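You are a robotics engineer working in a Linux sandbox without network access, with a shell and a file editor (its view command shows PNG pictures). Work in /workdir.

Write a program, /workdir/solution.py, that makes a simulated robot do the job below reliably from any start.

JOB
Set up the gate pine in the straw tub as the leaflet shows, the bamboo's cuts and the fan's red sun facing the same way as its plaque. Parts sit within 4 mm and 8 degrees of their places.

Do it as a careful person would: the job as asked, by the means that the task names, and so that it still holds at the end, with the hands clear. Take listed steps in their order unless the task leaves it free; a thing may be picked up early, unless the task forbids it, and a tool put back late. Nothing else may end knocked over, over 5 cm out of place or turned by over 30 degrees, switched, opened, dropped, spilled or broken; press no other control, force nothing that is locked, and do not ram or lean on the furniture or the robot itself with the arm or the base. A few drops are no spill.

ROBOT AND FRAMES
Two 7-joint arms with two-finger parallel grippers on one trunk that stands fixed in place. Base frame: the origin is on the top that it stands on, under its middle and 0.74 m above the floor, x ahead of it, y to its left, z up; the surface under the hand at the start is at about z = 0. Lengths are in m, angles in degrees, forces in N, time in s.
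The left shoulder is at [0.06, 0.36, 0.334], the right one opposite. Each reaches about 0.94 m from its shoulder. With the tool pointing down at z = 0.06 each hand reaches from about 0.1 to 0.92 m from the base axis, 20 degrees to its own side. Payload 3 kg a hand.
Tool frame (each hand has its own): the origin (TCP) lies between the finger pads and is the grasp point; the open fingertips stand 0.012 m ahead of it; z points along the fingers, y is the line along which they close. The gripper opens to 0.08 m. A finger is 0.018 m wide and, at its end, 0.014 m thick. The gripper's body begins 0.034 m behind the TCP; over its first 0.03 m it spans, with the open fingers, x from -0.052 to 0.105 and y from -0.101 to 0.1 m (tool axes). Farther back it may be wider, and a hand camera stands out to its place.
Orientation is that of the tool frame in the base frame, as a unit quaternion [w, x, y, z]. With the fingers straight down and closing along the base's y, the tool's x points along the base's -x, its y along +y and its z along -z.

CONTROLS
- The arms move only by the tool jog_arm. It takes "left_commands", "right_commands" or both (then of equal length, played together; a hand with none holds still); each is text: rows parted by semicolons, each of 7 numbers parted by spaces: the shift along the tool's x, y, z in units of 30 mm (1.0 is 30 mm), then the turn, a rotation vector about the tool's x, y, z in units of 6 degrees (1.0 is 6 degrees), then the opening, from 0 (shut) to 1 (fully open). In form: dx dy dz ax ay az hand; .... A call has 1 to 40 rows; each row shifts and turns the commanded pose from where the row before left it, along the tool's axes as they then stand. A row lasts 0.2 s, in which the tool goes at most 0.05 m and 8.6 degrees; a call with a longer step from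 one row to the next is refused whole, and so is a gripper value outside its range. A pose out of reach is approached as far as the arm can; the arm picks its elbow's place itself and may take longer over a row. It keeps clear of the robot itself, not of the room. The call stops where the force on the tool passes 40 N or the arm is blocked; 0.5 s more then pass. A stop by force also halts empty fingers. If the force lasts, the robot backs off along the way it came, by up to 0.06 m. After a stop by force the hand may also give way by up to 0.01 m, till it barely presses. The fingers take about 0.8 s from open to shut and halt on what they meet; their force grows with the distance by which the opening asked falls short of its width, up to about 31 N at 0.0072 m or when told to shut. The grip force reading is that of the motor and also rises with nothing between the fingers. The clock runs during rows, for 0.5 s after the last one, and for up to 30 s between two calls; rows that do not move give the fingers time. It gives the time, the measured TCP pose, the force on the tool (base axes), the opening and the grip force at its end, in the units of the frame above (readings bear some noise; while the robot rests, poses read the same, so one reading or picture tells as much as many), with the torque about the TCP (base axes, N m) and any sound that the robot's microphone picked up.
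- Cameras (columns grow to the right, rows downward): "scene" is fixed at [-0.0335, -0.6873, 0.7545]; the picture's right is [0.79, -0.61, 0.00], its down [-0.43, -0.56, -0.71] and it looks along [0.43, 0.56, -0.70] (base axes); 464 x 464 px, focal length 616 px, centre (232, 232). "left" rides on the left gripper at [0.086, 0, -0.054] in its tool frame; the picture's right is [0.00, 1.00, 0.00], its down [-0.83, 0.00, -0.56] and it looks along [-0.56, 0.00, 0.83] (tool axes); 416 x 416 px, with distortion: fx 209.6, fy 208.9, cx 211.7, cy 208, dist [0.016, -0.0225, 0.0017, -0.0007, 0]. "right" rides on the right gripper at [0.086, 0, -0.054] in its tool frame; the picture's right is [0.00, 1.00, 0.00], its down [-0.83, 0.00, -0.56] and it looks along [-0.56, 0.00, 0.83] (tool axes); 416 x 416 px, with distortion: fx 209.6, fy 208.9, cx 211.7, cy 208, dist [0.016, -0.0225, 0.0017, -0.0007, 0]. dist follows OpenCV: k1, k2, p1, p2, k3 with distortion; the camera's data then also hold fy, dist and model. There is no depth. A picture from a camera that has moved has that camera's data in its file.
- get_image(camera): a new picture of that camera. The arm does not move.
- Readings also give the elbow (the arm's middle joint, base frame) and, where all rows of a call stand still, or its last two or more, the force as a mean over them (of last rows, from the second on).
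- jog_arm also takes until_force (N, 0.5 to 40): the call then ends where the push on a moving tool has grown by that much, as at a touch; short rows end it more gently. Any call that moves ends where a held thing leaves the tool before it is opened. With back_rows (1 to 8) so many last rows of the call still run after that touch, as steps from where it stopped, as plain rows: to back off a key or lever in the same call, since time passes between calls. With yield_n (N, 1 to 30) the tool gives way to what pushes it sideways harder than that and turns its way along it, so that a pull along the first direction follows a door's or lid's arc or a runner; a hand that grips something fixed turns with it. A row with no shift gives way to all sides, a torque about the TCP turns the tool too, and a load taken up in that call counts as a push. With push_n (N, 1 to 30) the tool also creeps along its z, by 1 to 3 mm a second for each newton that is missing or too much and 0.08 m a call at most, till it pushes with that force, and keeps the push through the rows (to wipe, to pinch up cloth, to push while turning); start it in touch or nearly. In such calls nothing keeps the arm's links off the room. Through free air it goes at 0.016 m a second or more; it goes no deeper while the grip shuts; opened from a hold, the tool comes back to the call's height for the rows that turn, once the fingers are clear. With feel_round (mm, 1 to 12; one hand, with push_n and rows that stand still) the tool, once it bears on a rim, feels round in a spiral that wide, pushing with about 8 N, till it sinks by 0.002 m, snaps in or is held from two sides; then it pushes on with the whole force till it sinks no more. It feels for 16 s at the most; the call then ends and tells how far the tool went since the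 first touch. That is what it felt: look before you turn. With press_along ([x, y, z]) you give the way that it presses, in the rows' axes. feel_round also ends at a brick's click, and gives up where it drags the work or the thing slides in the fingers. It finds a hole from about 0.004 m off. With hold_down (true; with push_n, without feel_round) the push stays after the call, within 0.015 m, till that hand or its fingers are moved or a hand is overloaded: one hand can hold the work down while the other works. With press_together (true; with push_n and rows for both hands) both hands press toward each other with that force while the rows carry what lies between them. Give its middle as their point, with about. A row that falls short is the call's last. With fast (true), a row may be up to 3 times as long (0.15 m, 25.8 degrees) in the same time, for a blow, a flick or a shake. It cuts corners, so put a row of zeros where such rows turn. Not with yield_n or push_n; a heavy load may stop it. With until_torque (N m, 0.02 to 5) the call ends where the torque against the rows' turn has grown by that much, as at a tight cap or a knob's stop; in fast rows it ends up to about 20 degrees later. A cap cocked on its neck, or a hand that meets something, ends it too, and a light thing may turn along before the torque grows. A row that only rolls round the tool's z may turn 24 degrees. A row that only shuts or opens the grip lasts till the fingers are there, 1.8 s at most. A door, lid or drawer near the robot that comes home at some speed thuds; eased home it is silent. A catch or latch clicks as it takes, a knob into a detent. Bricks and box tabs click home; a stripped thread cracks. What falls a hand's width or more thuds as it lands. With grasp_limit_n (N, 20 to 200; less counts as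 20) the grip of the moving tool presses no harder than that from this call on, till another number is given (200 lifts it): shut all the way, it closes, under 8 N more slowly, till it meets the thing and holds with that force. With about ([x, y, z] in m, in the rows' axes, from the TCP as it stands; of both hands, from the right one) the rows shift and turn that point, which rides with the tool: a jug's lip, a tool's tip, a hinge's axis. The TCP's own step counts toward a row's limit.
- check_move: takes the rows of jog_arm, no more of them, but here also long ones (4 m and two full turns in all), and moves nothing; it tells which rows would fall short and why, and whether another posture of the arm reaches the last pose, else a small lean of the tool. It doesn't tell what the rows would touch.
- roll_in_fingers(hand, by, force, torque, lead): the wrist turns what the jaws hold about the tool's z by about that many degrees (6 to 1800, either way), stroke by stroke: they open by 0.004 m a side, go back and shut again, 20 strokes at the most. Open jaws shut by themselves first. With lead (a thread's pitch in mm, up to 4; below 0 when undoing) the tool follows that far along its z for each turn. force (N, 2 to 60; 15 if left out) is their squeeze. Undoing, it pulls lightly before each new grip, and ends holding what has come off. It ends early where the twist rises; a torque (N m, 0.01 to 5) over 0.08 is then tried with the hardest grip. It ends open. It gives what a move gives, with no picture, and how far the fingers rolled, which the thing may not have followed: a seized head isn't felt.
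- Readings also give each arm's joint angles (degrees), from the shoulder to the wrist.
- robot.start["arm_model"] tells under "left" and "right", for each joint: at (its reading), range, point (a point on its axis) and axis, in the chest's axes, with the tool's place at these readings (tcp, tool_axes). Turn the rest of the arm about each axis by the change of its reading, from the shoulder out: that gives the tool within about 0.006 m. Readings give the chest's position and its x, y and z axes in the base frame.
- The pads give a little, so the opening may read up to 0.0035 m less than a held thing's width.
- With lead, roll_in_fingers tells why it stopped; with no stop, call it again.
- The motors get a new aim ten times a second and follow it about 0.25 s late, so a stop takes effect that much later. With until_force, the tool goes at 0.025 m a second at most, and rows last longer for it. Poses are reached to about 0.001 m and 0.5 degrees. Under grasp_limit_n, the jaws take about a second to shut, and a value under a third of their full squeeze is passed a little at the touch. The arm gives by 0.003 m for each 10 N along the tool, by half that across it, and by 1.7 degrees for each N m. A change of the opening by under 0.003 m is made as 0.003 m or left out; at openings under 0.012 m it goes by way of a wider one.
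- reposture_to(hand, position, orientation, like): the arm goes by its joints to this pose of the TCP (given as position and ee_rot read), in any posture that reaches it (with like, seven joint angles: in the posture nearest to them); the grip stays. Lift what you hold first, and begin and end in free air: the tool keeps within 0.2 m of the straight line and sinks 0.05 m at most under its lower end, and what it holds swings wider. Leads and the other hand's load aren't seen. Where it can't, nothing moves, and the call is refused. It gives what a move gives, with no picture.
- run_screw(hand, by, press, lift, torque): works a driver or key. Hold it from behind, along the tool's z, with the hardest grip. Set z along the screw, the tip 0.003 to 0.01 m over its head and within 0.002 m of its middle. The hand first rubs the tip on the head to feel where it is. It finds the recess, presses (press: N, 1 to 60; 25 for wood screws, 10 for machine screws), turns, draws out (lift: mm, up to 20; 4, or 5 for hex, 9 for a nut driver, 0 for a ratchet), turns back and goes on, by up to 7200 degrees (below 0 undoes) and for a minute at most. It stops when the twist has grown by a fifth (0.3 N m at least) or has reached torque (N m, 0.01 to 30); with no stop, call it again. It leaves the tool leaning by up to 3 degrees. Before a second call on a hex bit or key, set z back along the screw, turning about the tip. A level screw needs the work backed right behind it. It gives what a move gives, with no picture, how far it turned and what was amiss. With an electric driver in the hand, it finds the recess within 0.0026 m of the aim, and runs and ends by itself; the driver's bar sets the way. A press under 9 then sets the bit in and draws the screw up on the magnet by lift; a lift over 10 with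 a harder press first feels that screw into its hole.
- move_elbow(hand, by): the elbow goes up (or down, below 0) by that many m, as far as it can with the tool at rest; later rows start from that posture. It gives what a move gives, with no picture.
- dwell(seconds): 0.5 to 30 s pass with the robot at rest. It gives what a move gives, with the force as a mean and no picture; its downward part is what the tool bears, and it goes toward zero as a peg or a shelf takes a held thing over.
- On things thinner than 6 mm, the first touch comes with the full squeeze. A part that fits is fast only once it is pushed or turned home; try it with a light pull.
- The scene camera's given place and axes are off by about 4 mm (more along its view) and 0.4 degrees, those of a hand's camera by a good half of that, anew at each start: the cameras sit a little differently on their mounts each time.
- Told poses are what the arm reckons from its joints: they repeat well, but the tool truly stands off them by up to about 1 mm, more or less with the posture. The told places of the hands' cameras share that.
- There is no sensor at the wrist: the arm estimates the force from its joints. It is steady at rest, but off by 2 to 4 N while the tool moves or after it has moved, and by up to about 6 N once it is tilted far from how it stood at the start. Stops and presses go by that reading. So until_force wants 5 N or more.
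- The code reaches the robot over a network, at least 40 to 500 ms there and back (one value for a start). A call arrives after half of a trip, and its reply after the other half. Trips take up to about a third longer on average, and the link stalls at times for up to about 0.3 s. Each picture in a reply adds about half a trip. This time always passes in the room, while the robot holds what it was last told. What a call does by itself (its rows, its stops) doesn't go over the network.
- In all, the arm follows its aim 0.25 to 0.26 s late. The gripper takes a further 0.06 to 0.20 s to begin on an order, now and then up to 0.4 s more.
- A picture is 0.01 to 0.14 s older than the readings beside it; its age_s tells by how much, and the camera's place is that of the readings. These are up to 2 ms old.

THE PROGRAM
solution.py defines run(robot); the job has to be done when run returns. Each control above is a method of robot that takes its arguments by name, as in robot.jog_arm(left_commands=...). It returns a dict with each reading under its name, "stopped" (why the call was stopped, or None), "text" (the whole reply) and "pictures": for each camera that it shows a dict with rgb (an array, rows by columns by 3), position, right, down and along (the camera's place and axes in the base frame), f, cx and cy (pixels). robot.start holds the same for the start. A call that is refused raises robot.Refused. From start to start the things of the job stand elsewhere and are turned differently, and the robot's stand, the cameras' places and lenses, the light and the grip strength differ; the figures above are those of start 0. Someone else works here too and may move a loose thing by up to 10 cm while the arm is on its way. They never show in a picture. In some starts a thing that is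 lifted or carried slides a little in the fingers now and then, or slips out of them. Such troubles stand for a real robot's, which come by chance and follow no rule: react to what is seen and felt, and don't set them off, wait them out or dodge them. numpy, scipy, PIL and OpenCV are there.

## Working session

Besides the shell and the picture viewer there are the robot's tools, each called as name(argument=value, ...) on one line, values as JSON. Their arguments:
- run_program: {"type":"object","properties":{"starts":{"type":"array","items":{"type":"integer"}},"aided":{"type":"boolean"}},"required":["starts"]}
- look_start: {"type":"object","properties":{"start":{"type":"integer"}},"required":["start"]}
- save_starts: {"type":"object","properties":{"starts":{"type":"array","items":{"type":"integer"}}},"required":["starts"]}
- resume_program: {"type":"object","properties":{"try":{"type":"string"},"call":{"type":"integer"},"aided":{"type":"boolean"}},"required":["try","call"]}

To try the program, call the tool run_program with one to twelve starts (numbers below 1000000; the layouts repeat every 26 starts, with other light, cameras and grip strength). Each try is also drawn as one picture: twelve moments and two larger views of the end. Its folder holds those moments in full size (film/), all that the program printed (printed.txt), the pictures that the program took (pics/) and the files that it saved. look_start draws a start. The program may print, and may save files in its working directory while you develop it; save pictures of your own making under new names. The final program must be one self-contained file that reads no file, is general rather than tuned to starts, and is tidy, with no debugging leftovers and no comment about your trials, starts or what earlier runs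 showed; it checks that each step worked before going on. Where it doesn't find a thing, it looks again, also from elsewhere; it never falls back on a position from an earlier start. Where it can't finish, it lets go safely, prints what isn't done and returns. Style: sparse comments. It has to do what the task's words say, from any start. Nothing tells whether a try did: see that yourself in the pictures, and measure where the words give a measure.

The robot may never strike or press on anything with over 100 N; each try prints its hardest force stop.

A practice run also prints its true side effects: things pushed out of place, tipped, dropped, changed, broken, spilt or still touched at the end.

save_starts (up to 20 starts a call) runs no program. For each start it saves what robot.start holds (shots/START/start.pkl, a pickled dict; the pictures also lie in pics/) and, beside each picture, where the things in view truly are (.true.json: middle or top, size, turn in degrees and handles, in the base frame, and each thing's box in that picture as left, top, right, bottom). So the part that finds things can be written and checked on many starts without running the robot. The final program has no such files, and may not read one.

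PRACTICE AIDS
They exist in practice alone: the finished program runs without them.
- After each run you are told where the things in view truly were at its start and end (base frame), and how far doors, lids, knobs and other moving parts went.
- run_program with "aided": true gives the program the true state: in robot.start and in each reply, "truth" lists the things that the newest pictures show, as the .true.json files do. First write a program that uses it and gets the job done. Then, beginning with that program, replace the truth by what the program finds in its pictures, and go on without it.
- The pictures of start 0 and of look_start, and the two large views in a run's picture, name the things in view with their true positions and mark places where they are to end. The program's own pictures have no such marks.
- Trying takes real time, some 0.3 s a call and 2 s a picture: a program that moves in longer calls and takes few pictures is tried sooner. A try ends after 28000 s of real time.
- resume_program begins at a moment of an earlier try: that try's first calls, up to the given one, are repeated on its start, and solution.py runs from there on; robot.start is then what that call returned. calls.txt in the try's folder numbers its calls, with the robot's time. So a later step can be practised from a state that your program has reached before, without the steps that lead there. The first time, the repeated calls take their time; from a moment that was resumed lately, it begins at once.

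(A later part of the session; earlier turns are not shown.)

```bash
cd /workdir && ls runs | tail -20 && wc -l src/* && cat tools/g.sh && tools/g.sh 023 | cut -c1-220 | head -200
```

```text
018_start59
019_start78
019_start79
020_start104
020_start107
021_start105
021_start106
021_start108
021_start109
021_start110
021_start111
022_start109
023_start112
023_start113
023_start114
023_start115
023_start116
023_start117
023_start132
023_start134
  197 src/a_geom.py
  242 src/b_arm.py
   79 src/c_things.py
  480 src/d_vision.py
  176 src/e_cell.py
  317 src/e_look.py
  315 src/f_grasp.py
  219 src/g_job.py
 2025 total
#!/bin/bash
# g.sh RUNPREFIX: the notable lines of each try
for d in /workdir/runs/$1*; do echo "--- $(basename $d) $(grep '^## END' $d/spy.txt | cut -c8-)"; grep "^##" $d/spy.txt | cut -c4- | uniq -c | sed 's/^ *1 //' | awk '/^=====/{h=$0;next} /!!!/&&!/^poles|^find (pot|twine|ring|.* pole)/||/PRINT|LOST|MOVED|put_down|FEEL|NOJOG/||/^gauge/&&$2>8||/^misfit/&&$(NF-4)>0.55&&0{if(h){print h;h=""};print}' | cut -c1-${2:-150}; done
--- 023_start112 real 999 cpu 226 pics 153
find fan q0.35 e[-0.2, -1.2, -0.1] t2.2 y-179.4 !!!
===== ring ring t=477
PRINT the right arm did not get through: out of reach
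PRINT the right arm did not get through: out of reach
NOJOG
NOJOG
NOJOG
NOJOG
NOJOG
NOJOG
NOJOG
NOJOG
NOJOG
NOJOG
NOJOG
NOJOG
NOJOG
NOJOG
NOJOG
NOJOG
NOJOG
NOJOG
put_down
PRINT Not done: left pine, right pine, fan, cabbage, berry, ring
--- 023_start113 real 983 cpu 156 pics 170
find leaflet q0.78 e[5.5, -2.3, -0.5] t0.0 y0.1 !!!
find fan q0.53 e[0.1, -1.6, -1.6] t0.5 y-179.1 !!!
===== tall pole tall pole t=124
gauge 34.9
NOJOG
===== ring ring t=578
NOJOG
NOJOG
NOJOG
NOJOG
NOJOG
NOJOG
NOJOG
NOJOG
NOJOG
NOJOG
NOJOG
NOJOG
NOJOG
NOJOG
NOJOG
NOJOG
NOJOG
NOJOG
NOJOG
NOJOG
NOJOG
NOJOG
put_down
PRINT Not done: left pine, right pine, fan, cabbage, berry, ring
--- 023_start114 real 653 cpu 121 pics 118
===== tall pole tall pole t=131
PRINT the tall pole slipped out of the left hand
NOJOG
NOJOG
NOJOG
NOJOG
NOJOG
NOJOG
NOJOG
NOJOG
NOJOG
NOJOG
NOJOG
NOJOG
NOJOG
NOJOG
NOJOG
NOJOG
NOJOG
NOJOG
NOJOG
NOJOG
NOJOG
NOJOG
put_down
PRINT Not done: tall pole, medium pole, short pole, left pine, right pine, fan, cabbage, berry, ring
--- 023_start115 real 731 cpu 137 pics 125
find fan q0.45 e[0.1, -0.9, 0.7] t0.9 y179.6 !!!
===== short pole short pole t=202
NOJOG
NOJOG
NOJOG
NOJOG
NOJOG
NOJOG
NOJOG
NOJOG
NOJOG
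NOJOG
NOJOG
NOJOG
NOJOG
NOJOG
NOJOG
NOJOG
NOJOG
NOJOG
NOJOG
NOJOG
NOJOG
NOJOG
put_down
PRINT Not done: medium pole, short pole, left pine, right pine, fan, cabbage, berry, ring
--- 023_start116 real 842 cpu 145 pics 125
find fan q0.44 e[1.5, -0.3, -2.6] t0.8 y179.8 !!!
===== short pole short pole t=233
NOJOG
NOJOG
NOJOG
NOJOG
NOJOG
NOJOG
NOJOG
NOJOG
NOJOG
NOJOG
NOJOG
NOJOG
NOJOG
NOJOG
NOJOG
NOJOG
NOJOG
NOJOG
NOJOG
NOJOG
NOJOG
NOJOG
put_down
PRINT Not done: medium pole, short pole, left pine, right pine, fan, cabbage, berry, ring
--- 023_start117 real 743 cpu 140 pics 128
find leaflet q0.78 e[4.9, -2.9, -0.5] t0.0 y-0.1 !!!
find pole stand q0.53 e[3.4, -3.9, -0.0] t0.0 y0.3 !!!
find fan q0.40 e[-1.5, -0.1, 0.3] t0.9 y-179.6 !!!
NEWS ring e[13.2, -7.8, 8.0] t3.5 y0.0 !!!
===== tall pole tall pole t=119
NEWS ring e[6.8, 1.0, 8.0] t3.5 y0.0 !!!
gauge 24.9
NOJOG
===== short pole short pole t=244
NOJOG
NOJOG
NOJOG
NOJOG
NOJOG
NOJOG
NOJOG
NOJOG
NOJOG
NOJOG
NOJOG
NOJOG
NOJOG
NOJOG
NOJOG
NOJOG
NOJOG
NOJOG
NOJOG
NOJOG
NOJOG
NOJOG
NOJOG
put_down
PRINT Not done: medium pole, short pole, left pine, right pine, fan, cabbage, berry, ring
--- 023_start132 real 945 cpu 156 pics 155
find fan q0.38 e[1.0, 1.7, 1.1] t2.1 y-179.2 !!!
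NEWS ring e[9.3, -6.6, 9.0] t6.0 y0.0 !!!
===== short pole short pole t=250
NEWS ring e[48.0, 8.2, 7.8] t7.9 y0.0 !!!
NEWS pine e[-5.9, -3.2, 0.4] t-2.1 y0.0 !!!
NEWS ring e[5.2, -5.5, 7.9] t7.6 y0.0 !!!
===== ring ring t=497
NOJOG
NOJOG
NOJOG
NOJOG
NOJOG
NOJOG
NOJOG
NOJOG
NOJOG
NOJOG
NOJOG
NOJOG
NOJOG
NOJOG
NOJOG
NOJOG
NOJOG
NOJOG
NOJOG
NOJOG
```

```bash
cd /workdir && cat src/g_job.py src/f_grasp.py
```

```text
# ---------------------------------------------------------------- the job

class Job(Planner):
    short, pushed = 0.0023, 0 * Z

    def take(self, part, way, track):
        """Closes in along the track and grips."""
        arm = way.arm
        self.glide(arm, track, step=0.005, until_force=12)
        self.set_fingers(arm, 0)
        narrowest = min(way.width, 2 * SPRIGS[part.kind][2]) if part.kind in SPRIGS else way.width
        if not max(0.88 * narrowest - 0.005, EMPTY + PADS) < arm.width + PADS < 1.12 * way.width + 0.005:
            arm.failed.append(arm.q)
            self.set_fingers(arm, way.width + GAPE)
            self.jog(arm, track[-2::-1])
            raise Trouble(f"the {part.kind} was not between the fingers")
        arm.held, arm.grip, arm.span = part, inverse(part.pose) @ arm.tool, arm.width + PADS

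    def release(self, arm, gape, track):
        """Opens the fingers and leaves along the track, taken from where the hand stands."""
        arm.held = None
        self.set_fingers(arm, arm.span + gape)
        self.glide(arm, arm.tool @ inverse(track[0]) @ track[1:], step=0.005)

    def fetch(self, part):
        way = self.plan_pick(part)[0]
        if way is None:
            raise Trouble(f"no grip for the {part.kind}")
        arm = way.arm
        self.rest(self.other(arm))
        self.set_fingers(arm, way.width + GAPE)
        self.approach(way, part)
        self.take(part, way, way.track[:4])
        self.glide(arm, way.track[4:], step=0.008)

    def approach(self, way, part):
        self.travel(way.arm, way.start)
        with way.arm.trying(way.start):
            self.confirm(way.arm, part)

    def hand_over(self, giver, posture, way):
        """Passes the part on, unless it turns out to sit otherwise in the hand than was planned for."""
        part, taker = giver.held, way.arm
        self.travel(giver, posture)
        if self.gauge(giver) > 0.006:
            return
        track = back(part.pose @ way.grip, np.array([APPROACH, 0.02, 0]))
        self.set_fingers(taker, way.width + GAPE)
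        start = self.nearest_posture(taker, track[:1], margin=0.012, like=way.start)[0]
        if start is None:
            taker.failed.append(way.start)
            raise Trouble(f"the {taker.name} arm does not reach the {part.kind}")
        self.travel(taker, start)
        if self.slippage(giver) > 0.004:
            return
        self.take(part, way, track)
        self.release(giver, GAPE, back(giver.tool, np.array([0, APPROACH])))

    def lower(self, arm, hover, goal):
        """Takes the held part down, feeling for the hole if it meets the rim; whether it got there."""
        self.jog(arm, [hover, shifted(goal, -0.002 * Z)], step=0.005, until_force=8)
        if arm.held.depth and arm.tool[2, 3] > goal[2, 3] + 0.012:
            self.play(arm, np.zeros((2, 6)), push_n=6, feel_round=4, press_along=(-arm.tool[2, :3]).tolist())
            self.jog(arm, [shifted(arm.tool, (goal - arm.tool)[2, 3] * Z)], step=0.005, until_force=8)
        return arm.tool[2, 3] < goal[2, 3] + 0.012 and self.slippage(arm) < 0.015

    def insert(self, way):
        """Brings the held part over its place, gauges it there and lowers it; lets go only if it is in."""
        arm, part = way.arm, way.arm.held
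        self.travel(arm, way.start)
        arm.reserved = [s for q in arm.follow(arm.q, way.track[1:])[0][::2] for s in arm.solids(q)]
        self.gauge(arm)
        way = self.plan_place(arm, spin(heading(inverse(self.tub.pose) @ part.pose))[None])
        if way is None or not self.within_a_jog(arm, way.track):
            return
        self.glide(arm, way.track[1:2], step=0.005, until_force=10)
        self.confirm(self.other(arm), self.tub)
        if not self.lower(arm, way.track[1], way.track[4]):
            self.glide(arm, way.track[1::-1], step=0.008)
            raise Trouble(f"the {part.kind} did not go in")
        part.pose = self.seat(part)
        self.release(arm, LOOSE, way.track[4:])

    def within_a_jog(self, arm, track):
        """Whether the track starts near the hand, and the arm can follow it from its posture and clear of all else."""
        off = inverse(arm.tool) @ track[0]
        if length(place(off)) > 0.012 or length(to_vector(axes(off))) > 7 * DEG:
            return False
        path, keeps_up = arm.follow(arm.q, track)
        return keeps_up and arm.link_room(path, self.obstacles(arm)).min() > 0.005

    def put_down(self, arm):
        way = self.plan_put_down(arm)
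        if way:
            self.travel(arm, way.start)
        goal = way.track[1] if way else shifted(arm.tool, -arm.tool[2, 3] * Z)
        self.jog(arm, [shifted(goal, -0.004 * Z)], step=0.005, until_force=7)
        self.release(arm, GAPE, way.track[1:] if way else back(arm.tool, np.array([0, RETREAT])))

    def carry_on(self, arm):
        """One step with the held part: into its place, into the other hand, or back onto the table."""
        other = self.other(arm)
        self.rest(other)
        self.snap(other)
        self.search([self.tub])
        way = self.plan_place(arm)
        posture, relay = self.plan_handover(arm) if way is None or way.price > 6 else (None, None)
        if relay and (way is None or relay.price + HANDOVER_PRICE < way.price):
            with arm.trying(posture):
                self.hand_over(arm, posture, relay)
        elif way:
            with arm.trying(way.start):
                self.insert(way)
        else:
            self.put_down(arm)

    def nudge(self, ring):
        """Pushes the ring towards its place, allowing for how far the last push went."""
        self.short = np.clip(self.short + 0.7 * (place(ring.pose) - place(self.seat(ring))) @ self.pushed, -0.001, 0.005)
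        self.pushed = 0 * Z
        way = self.plan_nudge(ring, self.short)
        if way is None:
            raise Trouble("no way to push the ring")
        self.rest(self.other(way.arm))
        self.set_fingers(way.arm, 0)
        self.approach(way, self.tub)
        self.glide(way.arm, way.track[:2], step=0.005, until_force=10)
        self.jog(way.arm, way.track[2:3], step=0.001, until_force=10)
        self.pushed = unit(place(way.track[2]) - place(way.track[1]))
        self.glide(way.arm, way.track[3:], step=0.005)

    def misfit(self, part):
        """How far the part is off its place, as a share of what will do. A part in its hole has next to no play."""
        T = inverse(self.seat(part)) @ part.pose
        aside, high = (0.004, 0.007) if part.kind == "ring" else (0.009, 0.022)
        mouth = apply(T, part.depth * Z[None])[0]
        return max(length(mouth[:2]) / aside, abs(T[2, 3]) / high, angle_between(T[:3, 2], Z) / (11 * DEG),
                   0 if part.round else abs(heading(T)) / (8 * DEG))

    def install(self, part, enough=0.55):
        """Works on the part until it is seen in its place; whether it is."""
        troubles, misfit = [], np.inf
        for _ in range(24):
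            try:
                if self.holder(part):
                    self.carry_on(self.holder(part))
                    continue
                self.locate(part)
                misfit = self.misfit(part)
                if misfit < enough:
                    break
                enough = min(enough + 0.04 * (misfit < 1), 0.85)
                if part.kind == "ring" and misfit < 3 and part.pose[2, 2] > 0.98:
                    self.nudge(part)
                else:
                    self.fetch(part)
                misfit = np.inf
            except Trouble as trouble:
                print(trouble)
                troubles.append(str(trouble))
                if troubles.count(str(trouble)) > 6 or part.pose is None or self.tub.pose is None:
                    break
            finally:
                for arm in self.arms:
                    arm.reserved = []
        return misfit < 1 and not part.lost and not self.holder(part)

    def easiest(self, *plans):
        """Of several sequences of two parts with their holes, the one that leaves the hands most room."""
        prices = []
        for (first, first.hole), (second, second.hole) in plans:
            if first.lost or second.lost:
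                return plans[0]
            price, stood = self.plan_pick(first)[1], first.pose
            first.pose = self.seat(first)
            prices.append(min(price, 30) + min(self.plan_pick(second)[1], 30))
            first.pose = stood
        return plans[int(np.argmin(prices))]

    def steps(self):
        """The parts with their holes, in the order of the leaflet."""
        def own(*kinds):
            return [(self.the(kind), kind) for kind in kinds]

        yield from own("tall pole")
        yield from self.easiest(own("medium pole", "short pole"), own("short pole", "medium pole"))
        yield from own("ring")
        pines, holes = [t for t in self.things if t.kind == "pine"], ("left pine", "right pine")
        yield from self.easiest(list(zip(pines, holes)), list(zip(pines, holes[::-1])))
        yield from own("fan", "cabbage", "berry")

    def work(self):
        """Gives the holes whose parts have been seen in place."""
        done = []
        try:
            self.survey()
            for part, part.hole in self.steps():
                if not self.install(part):
                    return done
                done.append(part.hole)
            return [t.hole for t in self.things if t.loose and self.install(t, 0.8)]
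        except Trouble as trouble:
            print(trouble)
            return done

    def withdraw(self):
        for arm in sorted(self.arms, key=lambda arm: arm.held is not None) * 2:
            with suppress(Trouble):
                if arm.held:
                    self.put_down(arm)
                self.rest(arm)


def run(robot):
    job = Job(robot)
    done = job.work()
    job.withdraw()
    left = [hole for hole in HOLES if hole not in done]
    print("Not done: " + ", ".join(left) if left else "The gate pine is set up.")
# ---------------------------------------------------------------- planning grips

TURN_ANGLES = np.arange(0, 360, 10) * DEG
TURNS = spin(TURN_ANGLES)
APPROACH, RETREAT, HOVER = 0.065, 0.035, 0.015
GAPE, LOOSE = 0.014, 0.008
HANDOVER_PRICE, DROP_PRICE = 3.0, 60.0
RING_TILT = 20 * DEG

# Tool poses in the part's frame, by style and by turn about the part's axis.
Grips = namedtuple("Grips", "poses width cost")
Way = namedtuple("Way", "arm grip width start track price")


def reaching(point, lean, roll, short, tilt=0):
    """The tool pose that stops short of the point, leaning from straight above towards +x."""
    return back(pose(point, rot(1, (lean + 180) * DEG) @ rot(2, roll * DEG) @ rot(1, tilt * DEG)), short)


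def grip_styles(part):
    """Rows of: pose, width between the fingers, cost for each turn."""
    def style(point, lean, roll, short, width, cost=0.0, tilt=0):
        return reaching(point, lean, roll, short, tilt), width, cost + 0 * TURN_ANGLES

    kind = part.kind
    if kind == "ring":
        for lean, roll, tilt in product((0, 90), (90, -90), (-20, 0, 20)):
            yield style(RING_RADIUS * X, lean, roll, 0.004 if lean else 0.0075, 2 * ROPE_RADIUS, abs(tilt) / 20, tilt)
    elif kind in POLES:
        whole = POLES[kind]
        heights = np.r_[whole - 0.031, np.arange(whole - CUT_HEIGHT, 0.02, -0.022)]
        for height, lean, roll in product(heights, (25, 38, 50, 64, 77, 90, 110), (0, 180)):
            reach = whole - CUT_HEIGHT / 2 * (1 + abs(np.cos(TURN_ANGLES))) - height
            cost = np.where(reach > 0.002, 0.4 * (reach < 0.008), np.inf)
            yield style(height * Z, lean, roll, 0.004 * (lean > 60), 2 * POLE_RADIUS, cost)
    else:
        for height, lean, roll in product(np.arange(part.stem - 0.01, 0.009, -0.012), range(60, 136, 15), (0, 180)):
            yield style(height * Z, lean, roll, 0.003, 2 * STEM_RADIUS, 0.2)
            if height < 0.03 or height > part.stem - 0.02 or kind == "fan":
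                yield style(height * Z, lean, roll, 0.0075, 2 * STEM_RADIUS, 1.0)
    if kind == "fan":
        flat = np.where(abs(np.sin(TURN_ANGLES)) < 0.01, 0, np.inf)
        for lean, roll, short in product(range(0, 91, 15), (0, 180), (0.003, 0.014)):
            yield style((FAN_LENGTH - 0.016) * Z, lean, roll, short, BLADE, flat if lean > 40 or short < 0.01 else np.inf)
    if kind in SPRIGS:
        stem, whole, radius = SPRIGS[kind]
        middle, half = (stem + whole) / 2 * Z, (whole - stem) / 2
        for lean, roll in product((15, 30, 42, 54, 66, 78, 90, 110), (0, 180)):
            yield style(middle, lean, roll, 0.002, 2 * radius, 0.6)
        for skew, roll, tilt in product((-58, -44, -28, 28, 44, 58), (0, 180), (0, 13, 26)):
            extra = max(half - radius, 0) * abs(np.sin(skew * DEG))
            yield style(middle, 90, roll + skew, 0.002, 2 * (radius + extra), 1.5 + 200 * extra, tilt)


def all_grips(part):
    poses, width, cost = map(np.array, zip(*grip_styles(part)))
    poses, width = TURNS @ poses[:, None], np.repeat(width[:, None], len(TURNS), 1)
    cost[hand_gap(poses, width + LOOSE, part.shape) < 0.0025] = np.inf
    keep = np.isfinite(cost).any(1)
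    return Grips(poses[keep], width[keep], cost[keep])


def pinch(room):
    """The price of having little room."""
    return np.where(room > 0.002, 5 * np.maximum(1 - room / 0.014, 0) ** 2, np.inf)


def crowding(grips, grip, width):
    """The price of having one hand at each of the grips while the other has the given one."""
    live = np.isfinite(grips.cost)
    poses, widths = grips.poses[live], grips.width[live] + GAPE
    room = np.min([hand_gap(back(poses, by), widths, moved(back(grip, own), hand_solids(width + GAPE)))
                   for by, own in ((0, 0), (0.025, 0), (0, 0.025))], axis=0)
    apart = angle_between(poses[:, :3, 2], grip[:3, 2])
    price = np.full(live.shape, np.inf)
    price[live] = pinch(room) + np.maximum(110 * DEG - apart, 0)
    return price


def any_turn(price, part):
    return np.broadcast_to(price.min(1, keepdims=True), price.shape) if part.round else price


def cheapest(price, count):
    """Indices of some cheap grips that are not much alike."""
    price = price.copy()
    for _ in range(count):
        style, turn = np.unravel_index(price.argmin(), price.shape)
        if np.isinf(price[style, turn]):
            break
        yield style, turn
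        price[style, np.cos(TURN_ANGLES - TURN_ANGLES[turn])[:price.shape[1]] > 0.8] += 2
        price[style, turn] = np.inf
        price[max(style - 4, 0):style + 5] += 0.4


class Options:
    """One track of straight tool moves for each grip; tracks are priced roughly and checked on demand."""

    def __init__(self, arm, grips, tracks, gapes, solids, body):
        self.arm, self.grips, self.gapes, self.solids = arm, grips, gapes, solids
        self.tracks = tracks.reshape(len(tracks), -1, 4, 4)
        self.ways = {}
        live = np.flatnonzero(np.isfinite(grips.cost))
        room = np.full(len(live), 0.05)
        for step in np.argsort(self.tracks[:, 0, 2, 3]):
            tools, widths = self.tracks[step, live], grips.width.flat[live] + gapes[step]
            ends = 0.01 if step in (0, len(tracks) - 1) else 0
            room = np.minimum(room, hand_gap(tools, widths, solids[1:] + arm.base) - ends)
            good = (room > 0.002) & (hand_gap(tools, widths, solids[:1]) > 0.0002)
            live, room = live[good], room[good]
        self.cost = np.full(grips.cost.size, np.inf)
        berth = hand_gap(self.tracks[[0, len(tracks) // 2]][:, live], grips.width.flat[live], body).min(0)
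        self.cost[live] = grips.cost.flat[live] + pinch(room) + 90 * np.maximum(0.04 - berth, 0)
        q, index = arm.postures(self.tracks[len(tracks) // 2, live], 20 * DEG)
        price = np.full(grips.cost.size, np.inf)
        np.minimum.at(price, live[index], self.posture_cost(q, arm.link_room(q, solids)))
        self.price = (price + self.cost).reshape(grips.cost.shape)

    def posture_cost(self, q, room):
        return self.arm.price(q) + np.where(room > 0.012, 100 * np.maximum(0.035 - room, 0), np.inf)

    def way(self, index):
        """The checked way for a grip, or None; its price is put right."""
        k = np.ravel_multi_index(index, self.price.shape)
        if k not in self.ways:
            arm, track, width = self.arm, self.tracks[:, k], self.grips.width[index]
            hand = hand_balls(width + GAPE)
            q = now = arm.postures(track[:1])[0]
            price = np.zeros(len(q))
            for step in range(len(track)):
                if not len(q):
                    break
                path, good = arm.follow(now, between(track[max(step - 1, 0)], track[step], 0.025, 8 * DEG))
                now = path[-1]
                room = np.minimum(arm.link_room(now, self.solids), arm.own_room(now, hand))
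                price = np.maximum(price, self.posture_cost(now, room))
                q, now, price = (v[good & np.isfinite(price)] for v in (q, now, price))
            self.price[index] = total = price.min(initial=np.inf) + self.cost[k]
            self.ways[k] = Way(arm, self.grips.poses[index], width, q[price.argmin()], track, total) if len(q) else None
        return self.ways[k]

    def best(self, extra=0.0):
        """Index of the cheapest grip that holds up, or None."""
        for _ in range(200):
            total = self.price + extra
            index = np.unravel_index(total.argmin(), total.shape)
            if np.isinf(total[index]):
                break
            known = np.ravel_multi_index(index, total.shape) in self.ways
            if self.way(index) and known:
                return index
        return None

    def best_way(self):
        index = self.best()
        return None if index is None else self.way(index)


class Planner(Watcher):
    def options(self, arm, part, grips, tracks, gapes):
        return Options(arm, grips, np.array(tracks), gapes, self.obstacles(arm, [part], REST), self.body)

    def pick_options(self, arm, part, grips):
        tools = part.pose @ grips.poses
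        upright = part.pose[2, 2] > 0.9 and part.kind != "ring"
        rise = part.pose[:3, 2] * 0.06 if upright else 0.07 * Z
        level = abs(tools[..., 2, 2:3]) < 0.7
        first = shifted(back(tools, np.where(level[..., 0], RETREAT + 0.01, APPROACH)), level * 0.03 * Z)
        tracks = first, back(tools, RETREAT), back(tools, 0.015), tools, shifted(tools, rise / 2), shifted(tools, rise)
        return self.options(arm, part, grips, tracks, [GAPE] * 4 + [0] * 2)

    def seat(self, part):
        return self.tub.pose @ pose(HOLES[part.hole] - part.depth * Z)

    def place_options(self, arm, part, grips):
        """The ring goes down over the poles and ends tipped, since one finger is under it."""
        solids, seat = self.obstacles(arm, [part], REST), self.seat(part)
        seated = level = seat @ grips.poses
        if part.kind == "ring":
            tips = to_matrix(RING_TILT * np.cross(unit(place(grips.poses) * [1, 1, 0]), Z))
            seated = seat @ pose(RING_RADIUS * np.sin(RING_TILT) * Z, tips) @ grips.poses
            above = shifted(level, axes(seat) @ [0, 0.006, max(POLES.values()) - HOLE_DEPTH + HOVER])
            aside = shifted(above, 0.025 * Z)
        else:
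            above = shifted(level, (HOLE_DEPTH + HOVER) * Z)
            aside = shifted(above, axes(seat) @ (0.022 * unit(HOLES[part.hole] * [1, 1, 0]) + 0.025 * Z))
        live, drop = np.isfinite(grips.cost), np.zeros(grips.cost.shape)
        heights = np.arange(0, 0.021, 0.005)
        room = np.array([hand_gap(shifted(seated[live], h * Z), grips.width[live] + LOOSE, solids) for h in heights])
        drop[live] = heights[(DROP_PRICE * heights[:, None] + pinch(room)).argmin(0)]
        tools = shifted(seated, drop[..., None] * Z)
        turn = to_vector(axes(tools) @ flip(axes(above)))
        down = [pose(place(above) + t * (place(tools) - place(above)), to_matrix(t * turn) @ axes(above)) for t in (0, 0.33, 0.66)]
        out = -tools[..., :3, 2]
        out = np.where(place(grips.poses)[..., 2:] > part.stem, unit(out + 1.5 * Z), out)
        away = [shifted(tools, out * by) for by in (0, 0.015, RETREAT)]
        tracks = aside, *down, *away, shifted(away[-1], 0.025 * Z)
        return self.options(arm, part, grips._replace(cost=grips.cost + DROP_PRICE * drop), tracks, [0] * 4 + [LOOSE] * 4)

    def worth(self, part, grips, places, arm, relays):
        """For each grip of the arm, the price of placing the part from it with so many handovers at most."""
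        for _ in range(4):
            for index in list(cheapest(places[arm].price, 5)):
                places[arm].way(index)
        price = places[arm].price
        if relays:
            onward = self.worth(part, grips, places, self.other(arm), relays - 1)
            for index in cheapest(onward[:, :1] if part.round else onward, 6):
                relay = crowding(grips, grips.poses[index], grips.width[index]) + onward[index]
                price = np.minimum(price, relay + HANDOVER_PRICE + grips.cost)
        return any_turn(price, part)

    def plan_pick(self, part):
        """The pick that leads to the part's place most easily, and the whole price."""
        grips = all_grips(part)
        picks = {arm: self.pick_options(arm, part, grips) for arm in self.arms}
        places = {arm: self.place_options(arm, part, grips) for arm in self.arms}
        best = None, np.inf
        for relays, arm in itertools.product(range(3), self.arms):
            if best[1] < 2 + HANDOVER_PRICE * relays:
                break
            worth = self.worth(part, grips, places, arm, relays)
            for _ in range(40):
                index = picks[arm].best(worth)
                if index is None or relays:
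                    break
                before = worth[index]
                places[arm].way((index[0], places[arm].price[index[0]].argmin()) if part.round else index)
                worth = any_turn(places[arm].price, part).copy()
                if worth[index] <= before:
                    break
            if index is not None and picks[arm].price[index] + worth[index] < best[1]:
                best = picks[arm].way(index), picks[arm].price[index] + worth[index]
        return best

    def plan_place(self, arm, turns=TURNS):
        poses = (turns if arm.held.round else TURNS[:1]) @ arm.grip[None, None]
        grips = Grips(poses, np.full(poses.shape[:2], arm.span), np.zeros(poses.shape[:2]))
        return self.place_options(arm, arm.held, grips).best_way()

    def plan_put_down(self, arm, n=3000):
        """A way to lay the held part on a free spot of the table."""
        part, (yaw, tilt, roll) = arm.held, RNG.uniform(-np.pi, np.pi, (3, n))
        R = rot(2, yaw) @ rot(0, (part.kind != "ring") * np.pi / 2 + tilt / 7) @ rot(2, roll)
        poses, balls = pose(RNG.uniform((0.2, -0.5, 0), (0.55, 0.5, 0), (n, 3)), R) @ pose(-part.token), balls_of(part.shape)
        heights = apply(poses, balls[:, :3])[..., 2] - balls[:, 3]
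        poses = shifted(poses, (0.002 - heights.min(-1, keepdims=True)) * Z)
        cost = np.where(gap(poses, balls, self.obstacles(arm, [part], REST)[1:]) > 0.04, 40 * np.ptp(heights, axis=-1), np.inf)
        tools = poses[None] @ arm.grip
        tracks = shifted(tools, 0.06 * Z), tools, back(tools, 0.02), shifted(back(tools, RETREAT), 0.03 * Z)
        grips = Grips(np.broadcast_to(arm.grip, tools.shape), np.full((1, n), arm.span), cost[None])
        return self.options(arm, part, grips, tracks, [0] + [GAPE] * 3).best_way()

    def plan_nudge(self, ring, short):
        """A way to push the ring towards its place with the tips of the shut fingers, stopping short by so much."""
        off, outward = (place(ring.pose) - place(self.seat(ring))) * [1, 1, 0], TURNS[:, :3, 0]
        push = outward @ off
        touches = np.array([pose(0.0035 * rot(1, (lean - 90) * DEG) @ Z) @ reaching(RING_RADIUS * X, lean, roll, ROPE_RADIUS + 0.0125)
                            for lean, roll in product((48, 58, 68, 77), (0, 180))])
        tools = pose(place(self.seat(ring)) + off + 0.001 * Z) @ TURNS @ touches[:, None]
        cost = np.where(push > 0.5 * length(off), 1500 * length(off - push[:, None] * outward), np.inf) + np.zeros((len(tools), 1))
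        near = shifted(tools, (short + 0.005) * outward)
        far = shifted(back(near, RETREAT), 0.02 * Z)
        tracks = far, near, shifted(tools, (short - push)[:, None] * outward), near, far
        ways = [self.options(arm, ring, Grips(tools, np.zeros(cost.shape), cost), tracks, [0] * 5).best_way() for arm in self.arms]
        return min(filter(None, ways), key=lambda way: way.price, default=None)

    def plan_handover(self, giver):
        """The giver's posture and the taker's way for passing the part on towards its place."""
        part, taker = giver.held, self.other(giver)
        grips = all_grips(part)
        places = {arm: self.place_options(arm, part, grips) for arm in self.arms}
        crowded = crowding(grips, giver.grip, giver.span)
        for relays in range(3):
            price = crowded + self.worth(part, grips, places, taker, relays)
            for index in cheapest(price, 8):
                last = (index[0], places[taker].price[index[0]].argmin()) if part.round else index
                found = (relays or places[taker].way(last)) and self.meeting(giver, taker, grips.poses[index])
                if found:
                    return found[0], Way(taker, grips.poses[index], grips.width[index], found[1], None, price[index])
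        return None, None

    def meeting(self, giver, taker, taking):
        """Postures of both arms, in free air, from which the taker can close in on its grip."""
        grip = giver.grip
        across = unit(grip[:3, 2] - taking[:3, 2])
        level = unit(np.cross(across, np.eye(3)[np.argmin(abs(across))]))
        x, z, swing, yaw = product((0.36, 0.48), (0.4, 0.48), range(0, 360, 20), (-30, 0, 30)).T
        R = rot(2, (yaw + 90 * giver.side - 90) * DEG) @ rot(1, swing * DEG) \
            @ np.array([np.cross(across, level), across, level])
        where = pose(np.c_[x, 0 * x, z], R) @ pose(-(place(grip) + place(taking)) / 2)
        hand, best = hand_balls(0.05), []
        for arm, tools in ((giver, where @ grip), (taker, back(where @ taking, APPROACH))):
            solids = self.surroundings([giver.held]) + self.other(arm).base
            q, index = arm.postures(tools, 20 * DEG)
            price = arm.price(q)
            price[(gap(tools, hand, solids)[index] < 0.04) | (arm.link_room(q, solids) < 0.04)] = np.inf
            least, posture = np.full(len(tools), np.inf), np.zeros((len(tools), 7))
            order = np.argsort(-price)
            least[index[order]], posture[index[order]] = price[order], q[order]
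            best.append((least, posture))
        total = best[0][0] + best[1][0]
        for k in np.argsort(total)[:12]:
            if np.isinf(total[k]):
                break
            give, take = best[0][1][k], best[1][1][k]
            path, near = taker.follow(take, between(back(where[k] @ taking, APPROACH), where[k] @ taking, 0.025, 1))
            away = giver.follow(give, between(where[k] @ grip, back(where[k] @ grip, APPROACH), 0.025, 1))[1]
            apart = min(taker.link_room(path, giver.solids(give)).min(), giver.link_room(give, taker.solids(path[-1])))
            if near and away and min(apart, giver.own_room(give, hand), taker.own_room(take, hand)) > 0.025:
                return give, take
        return None
```

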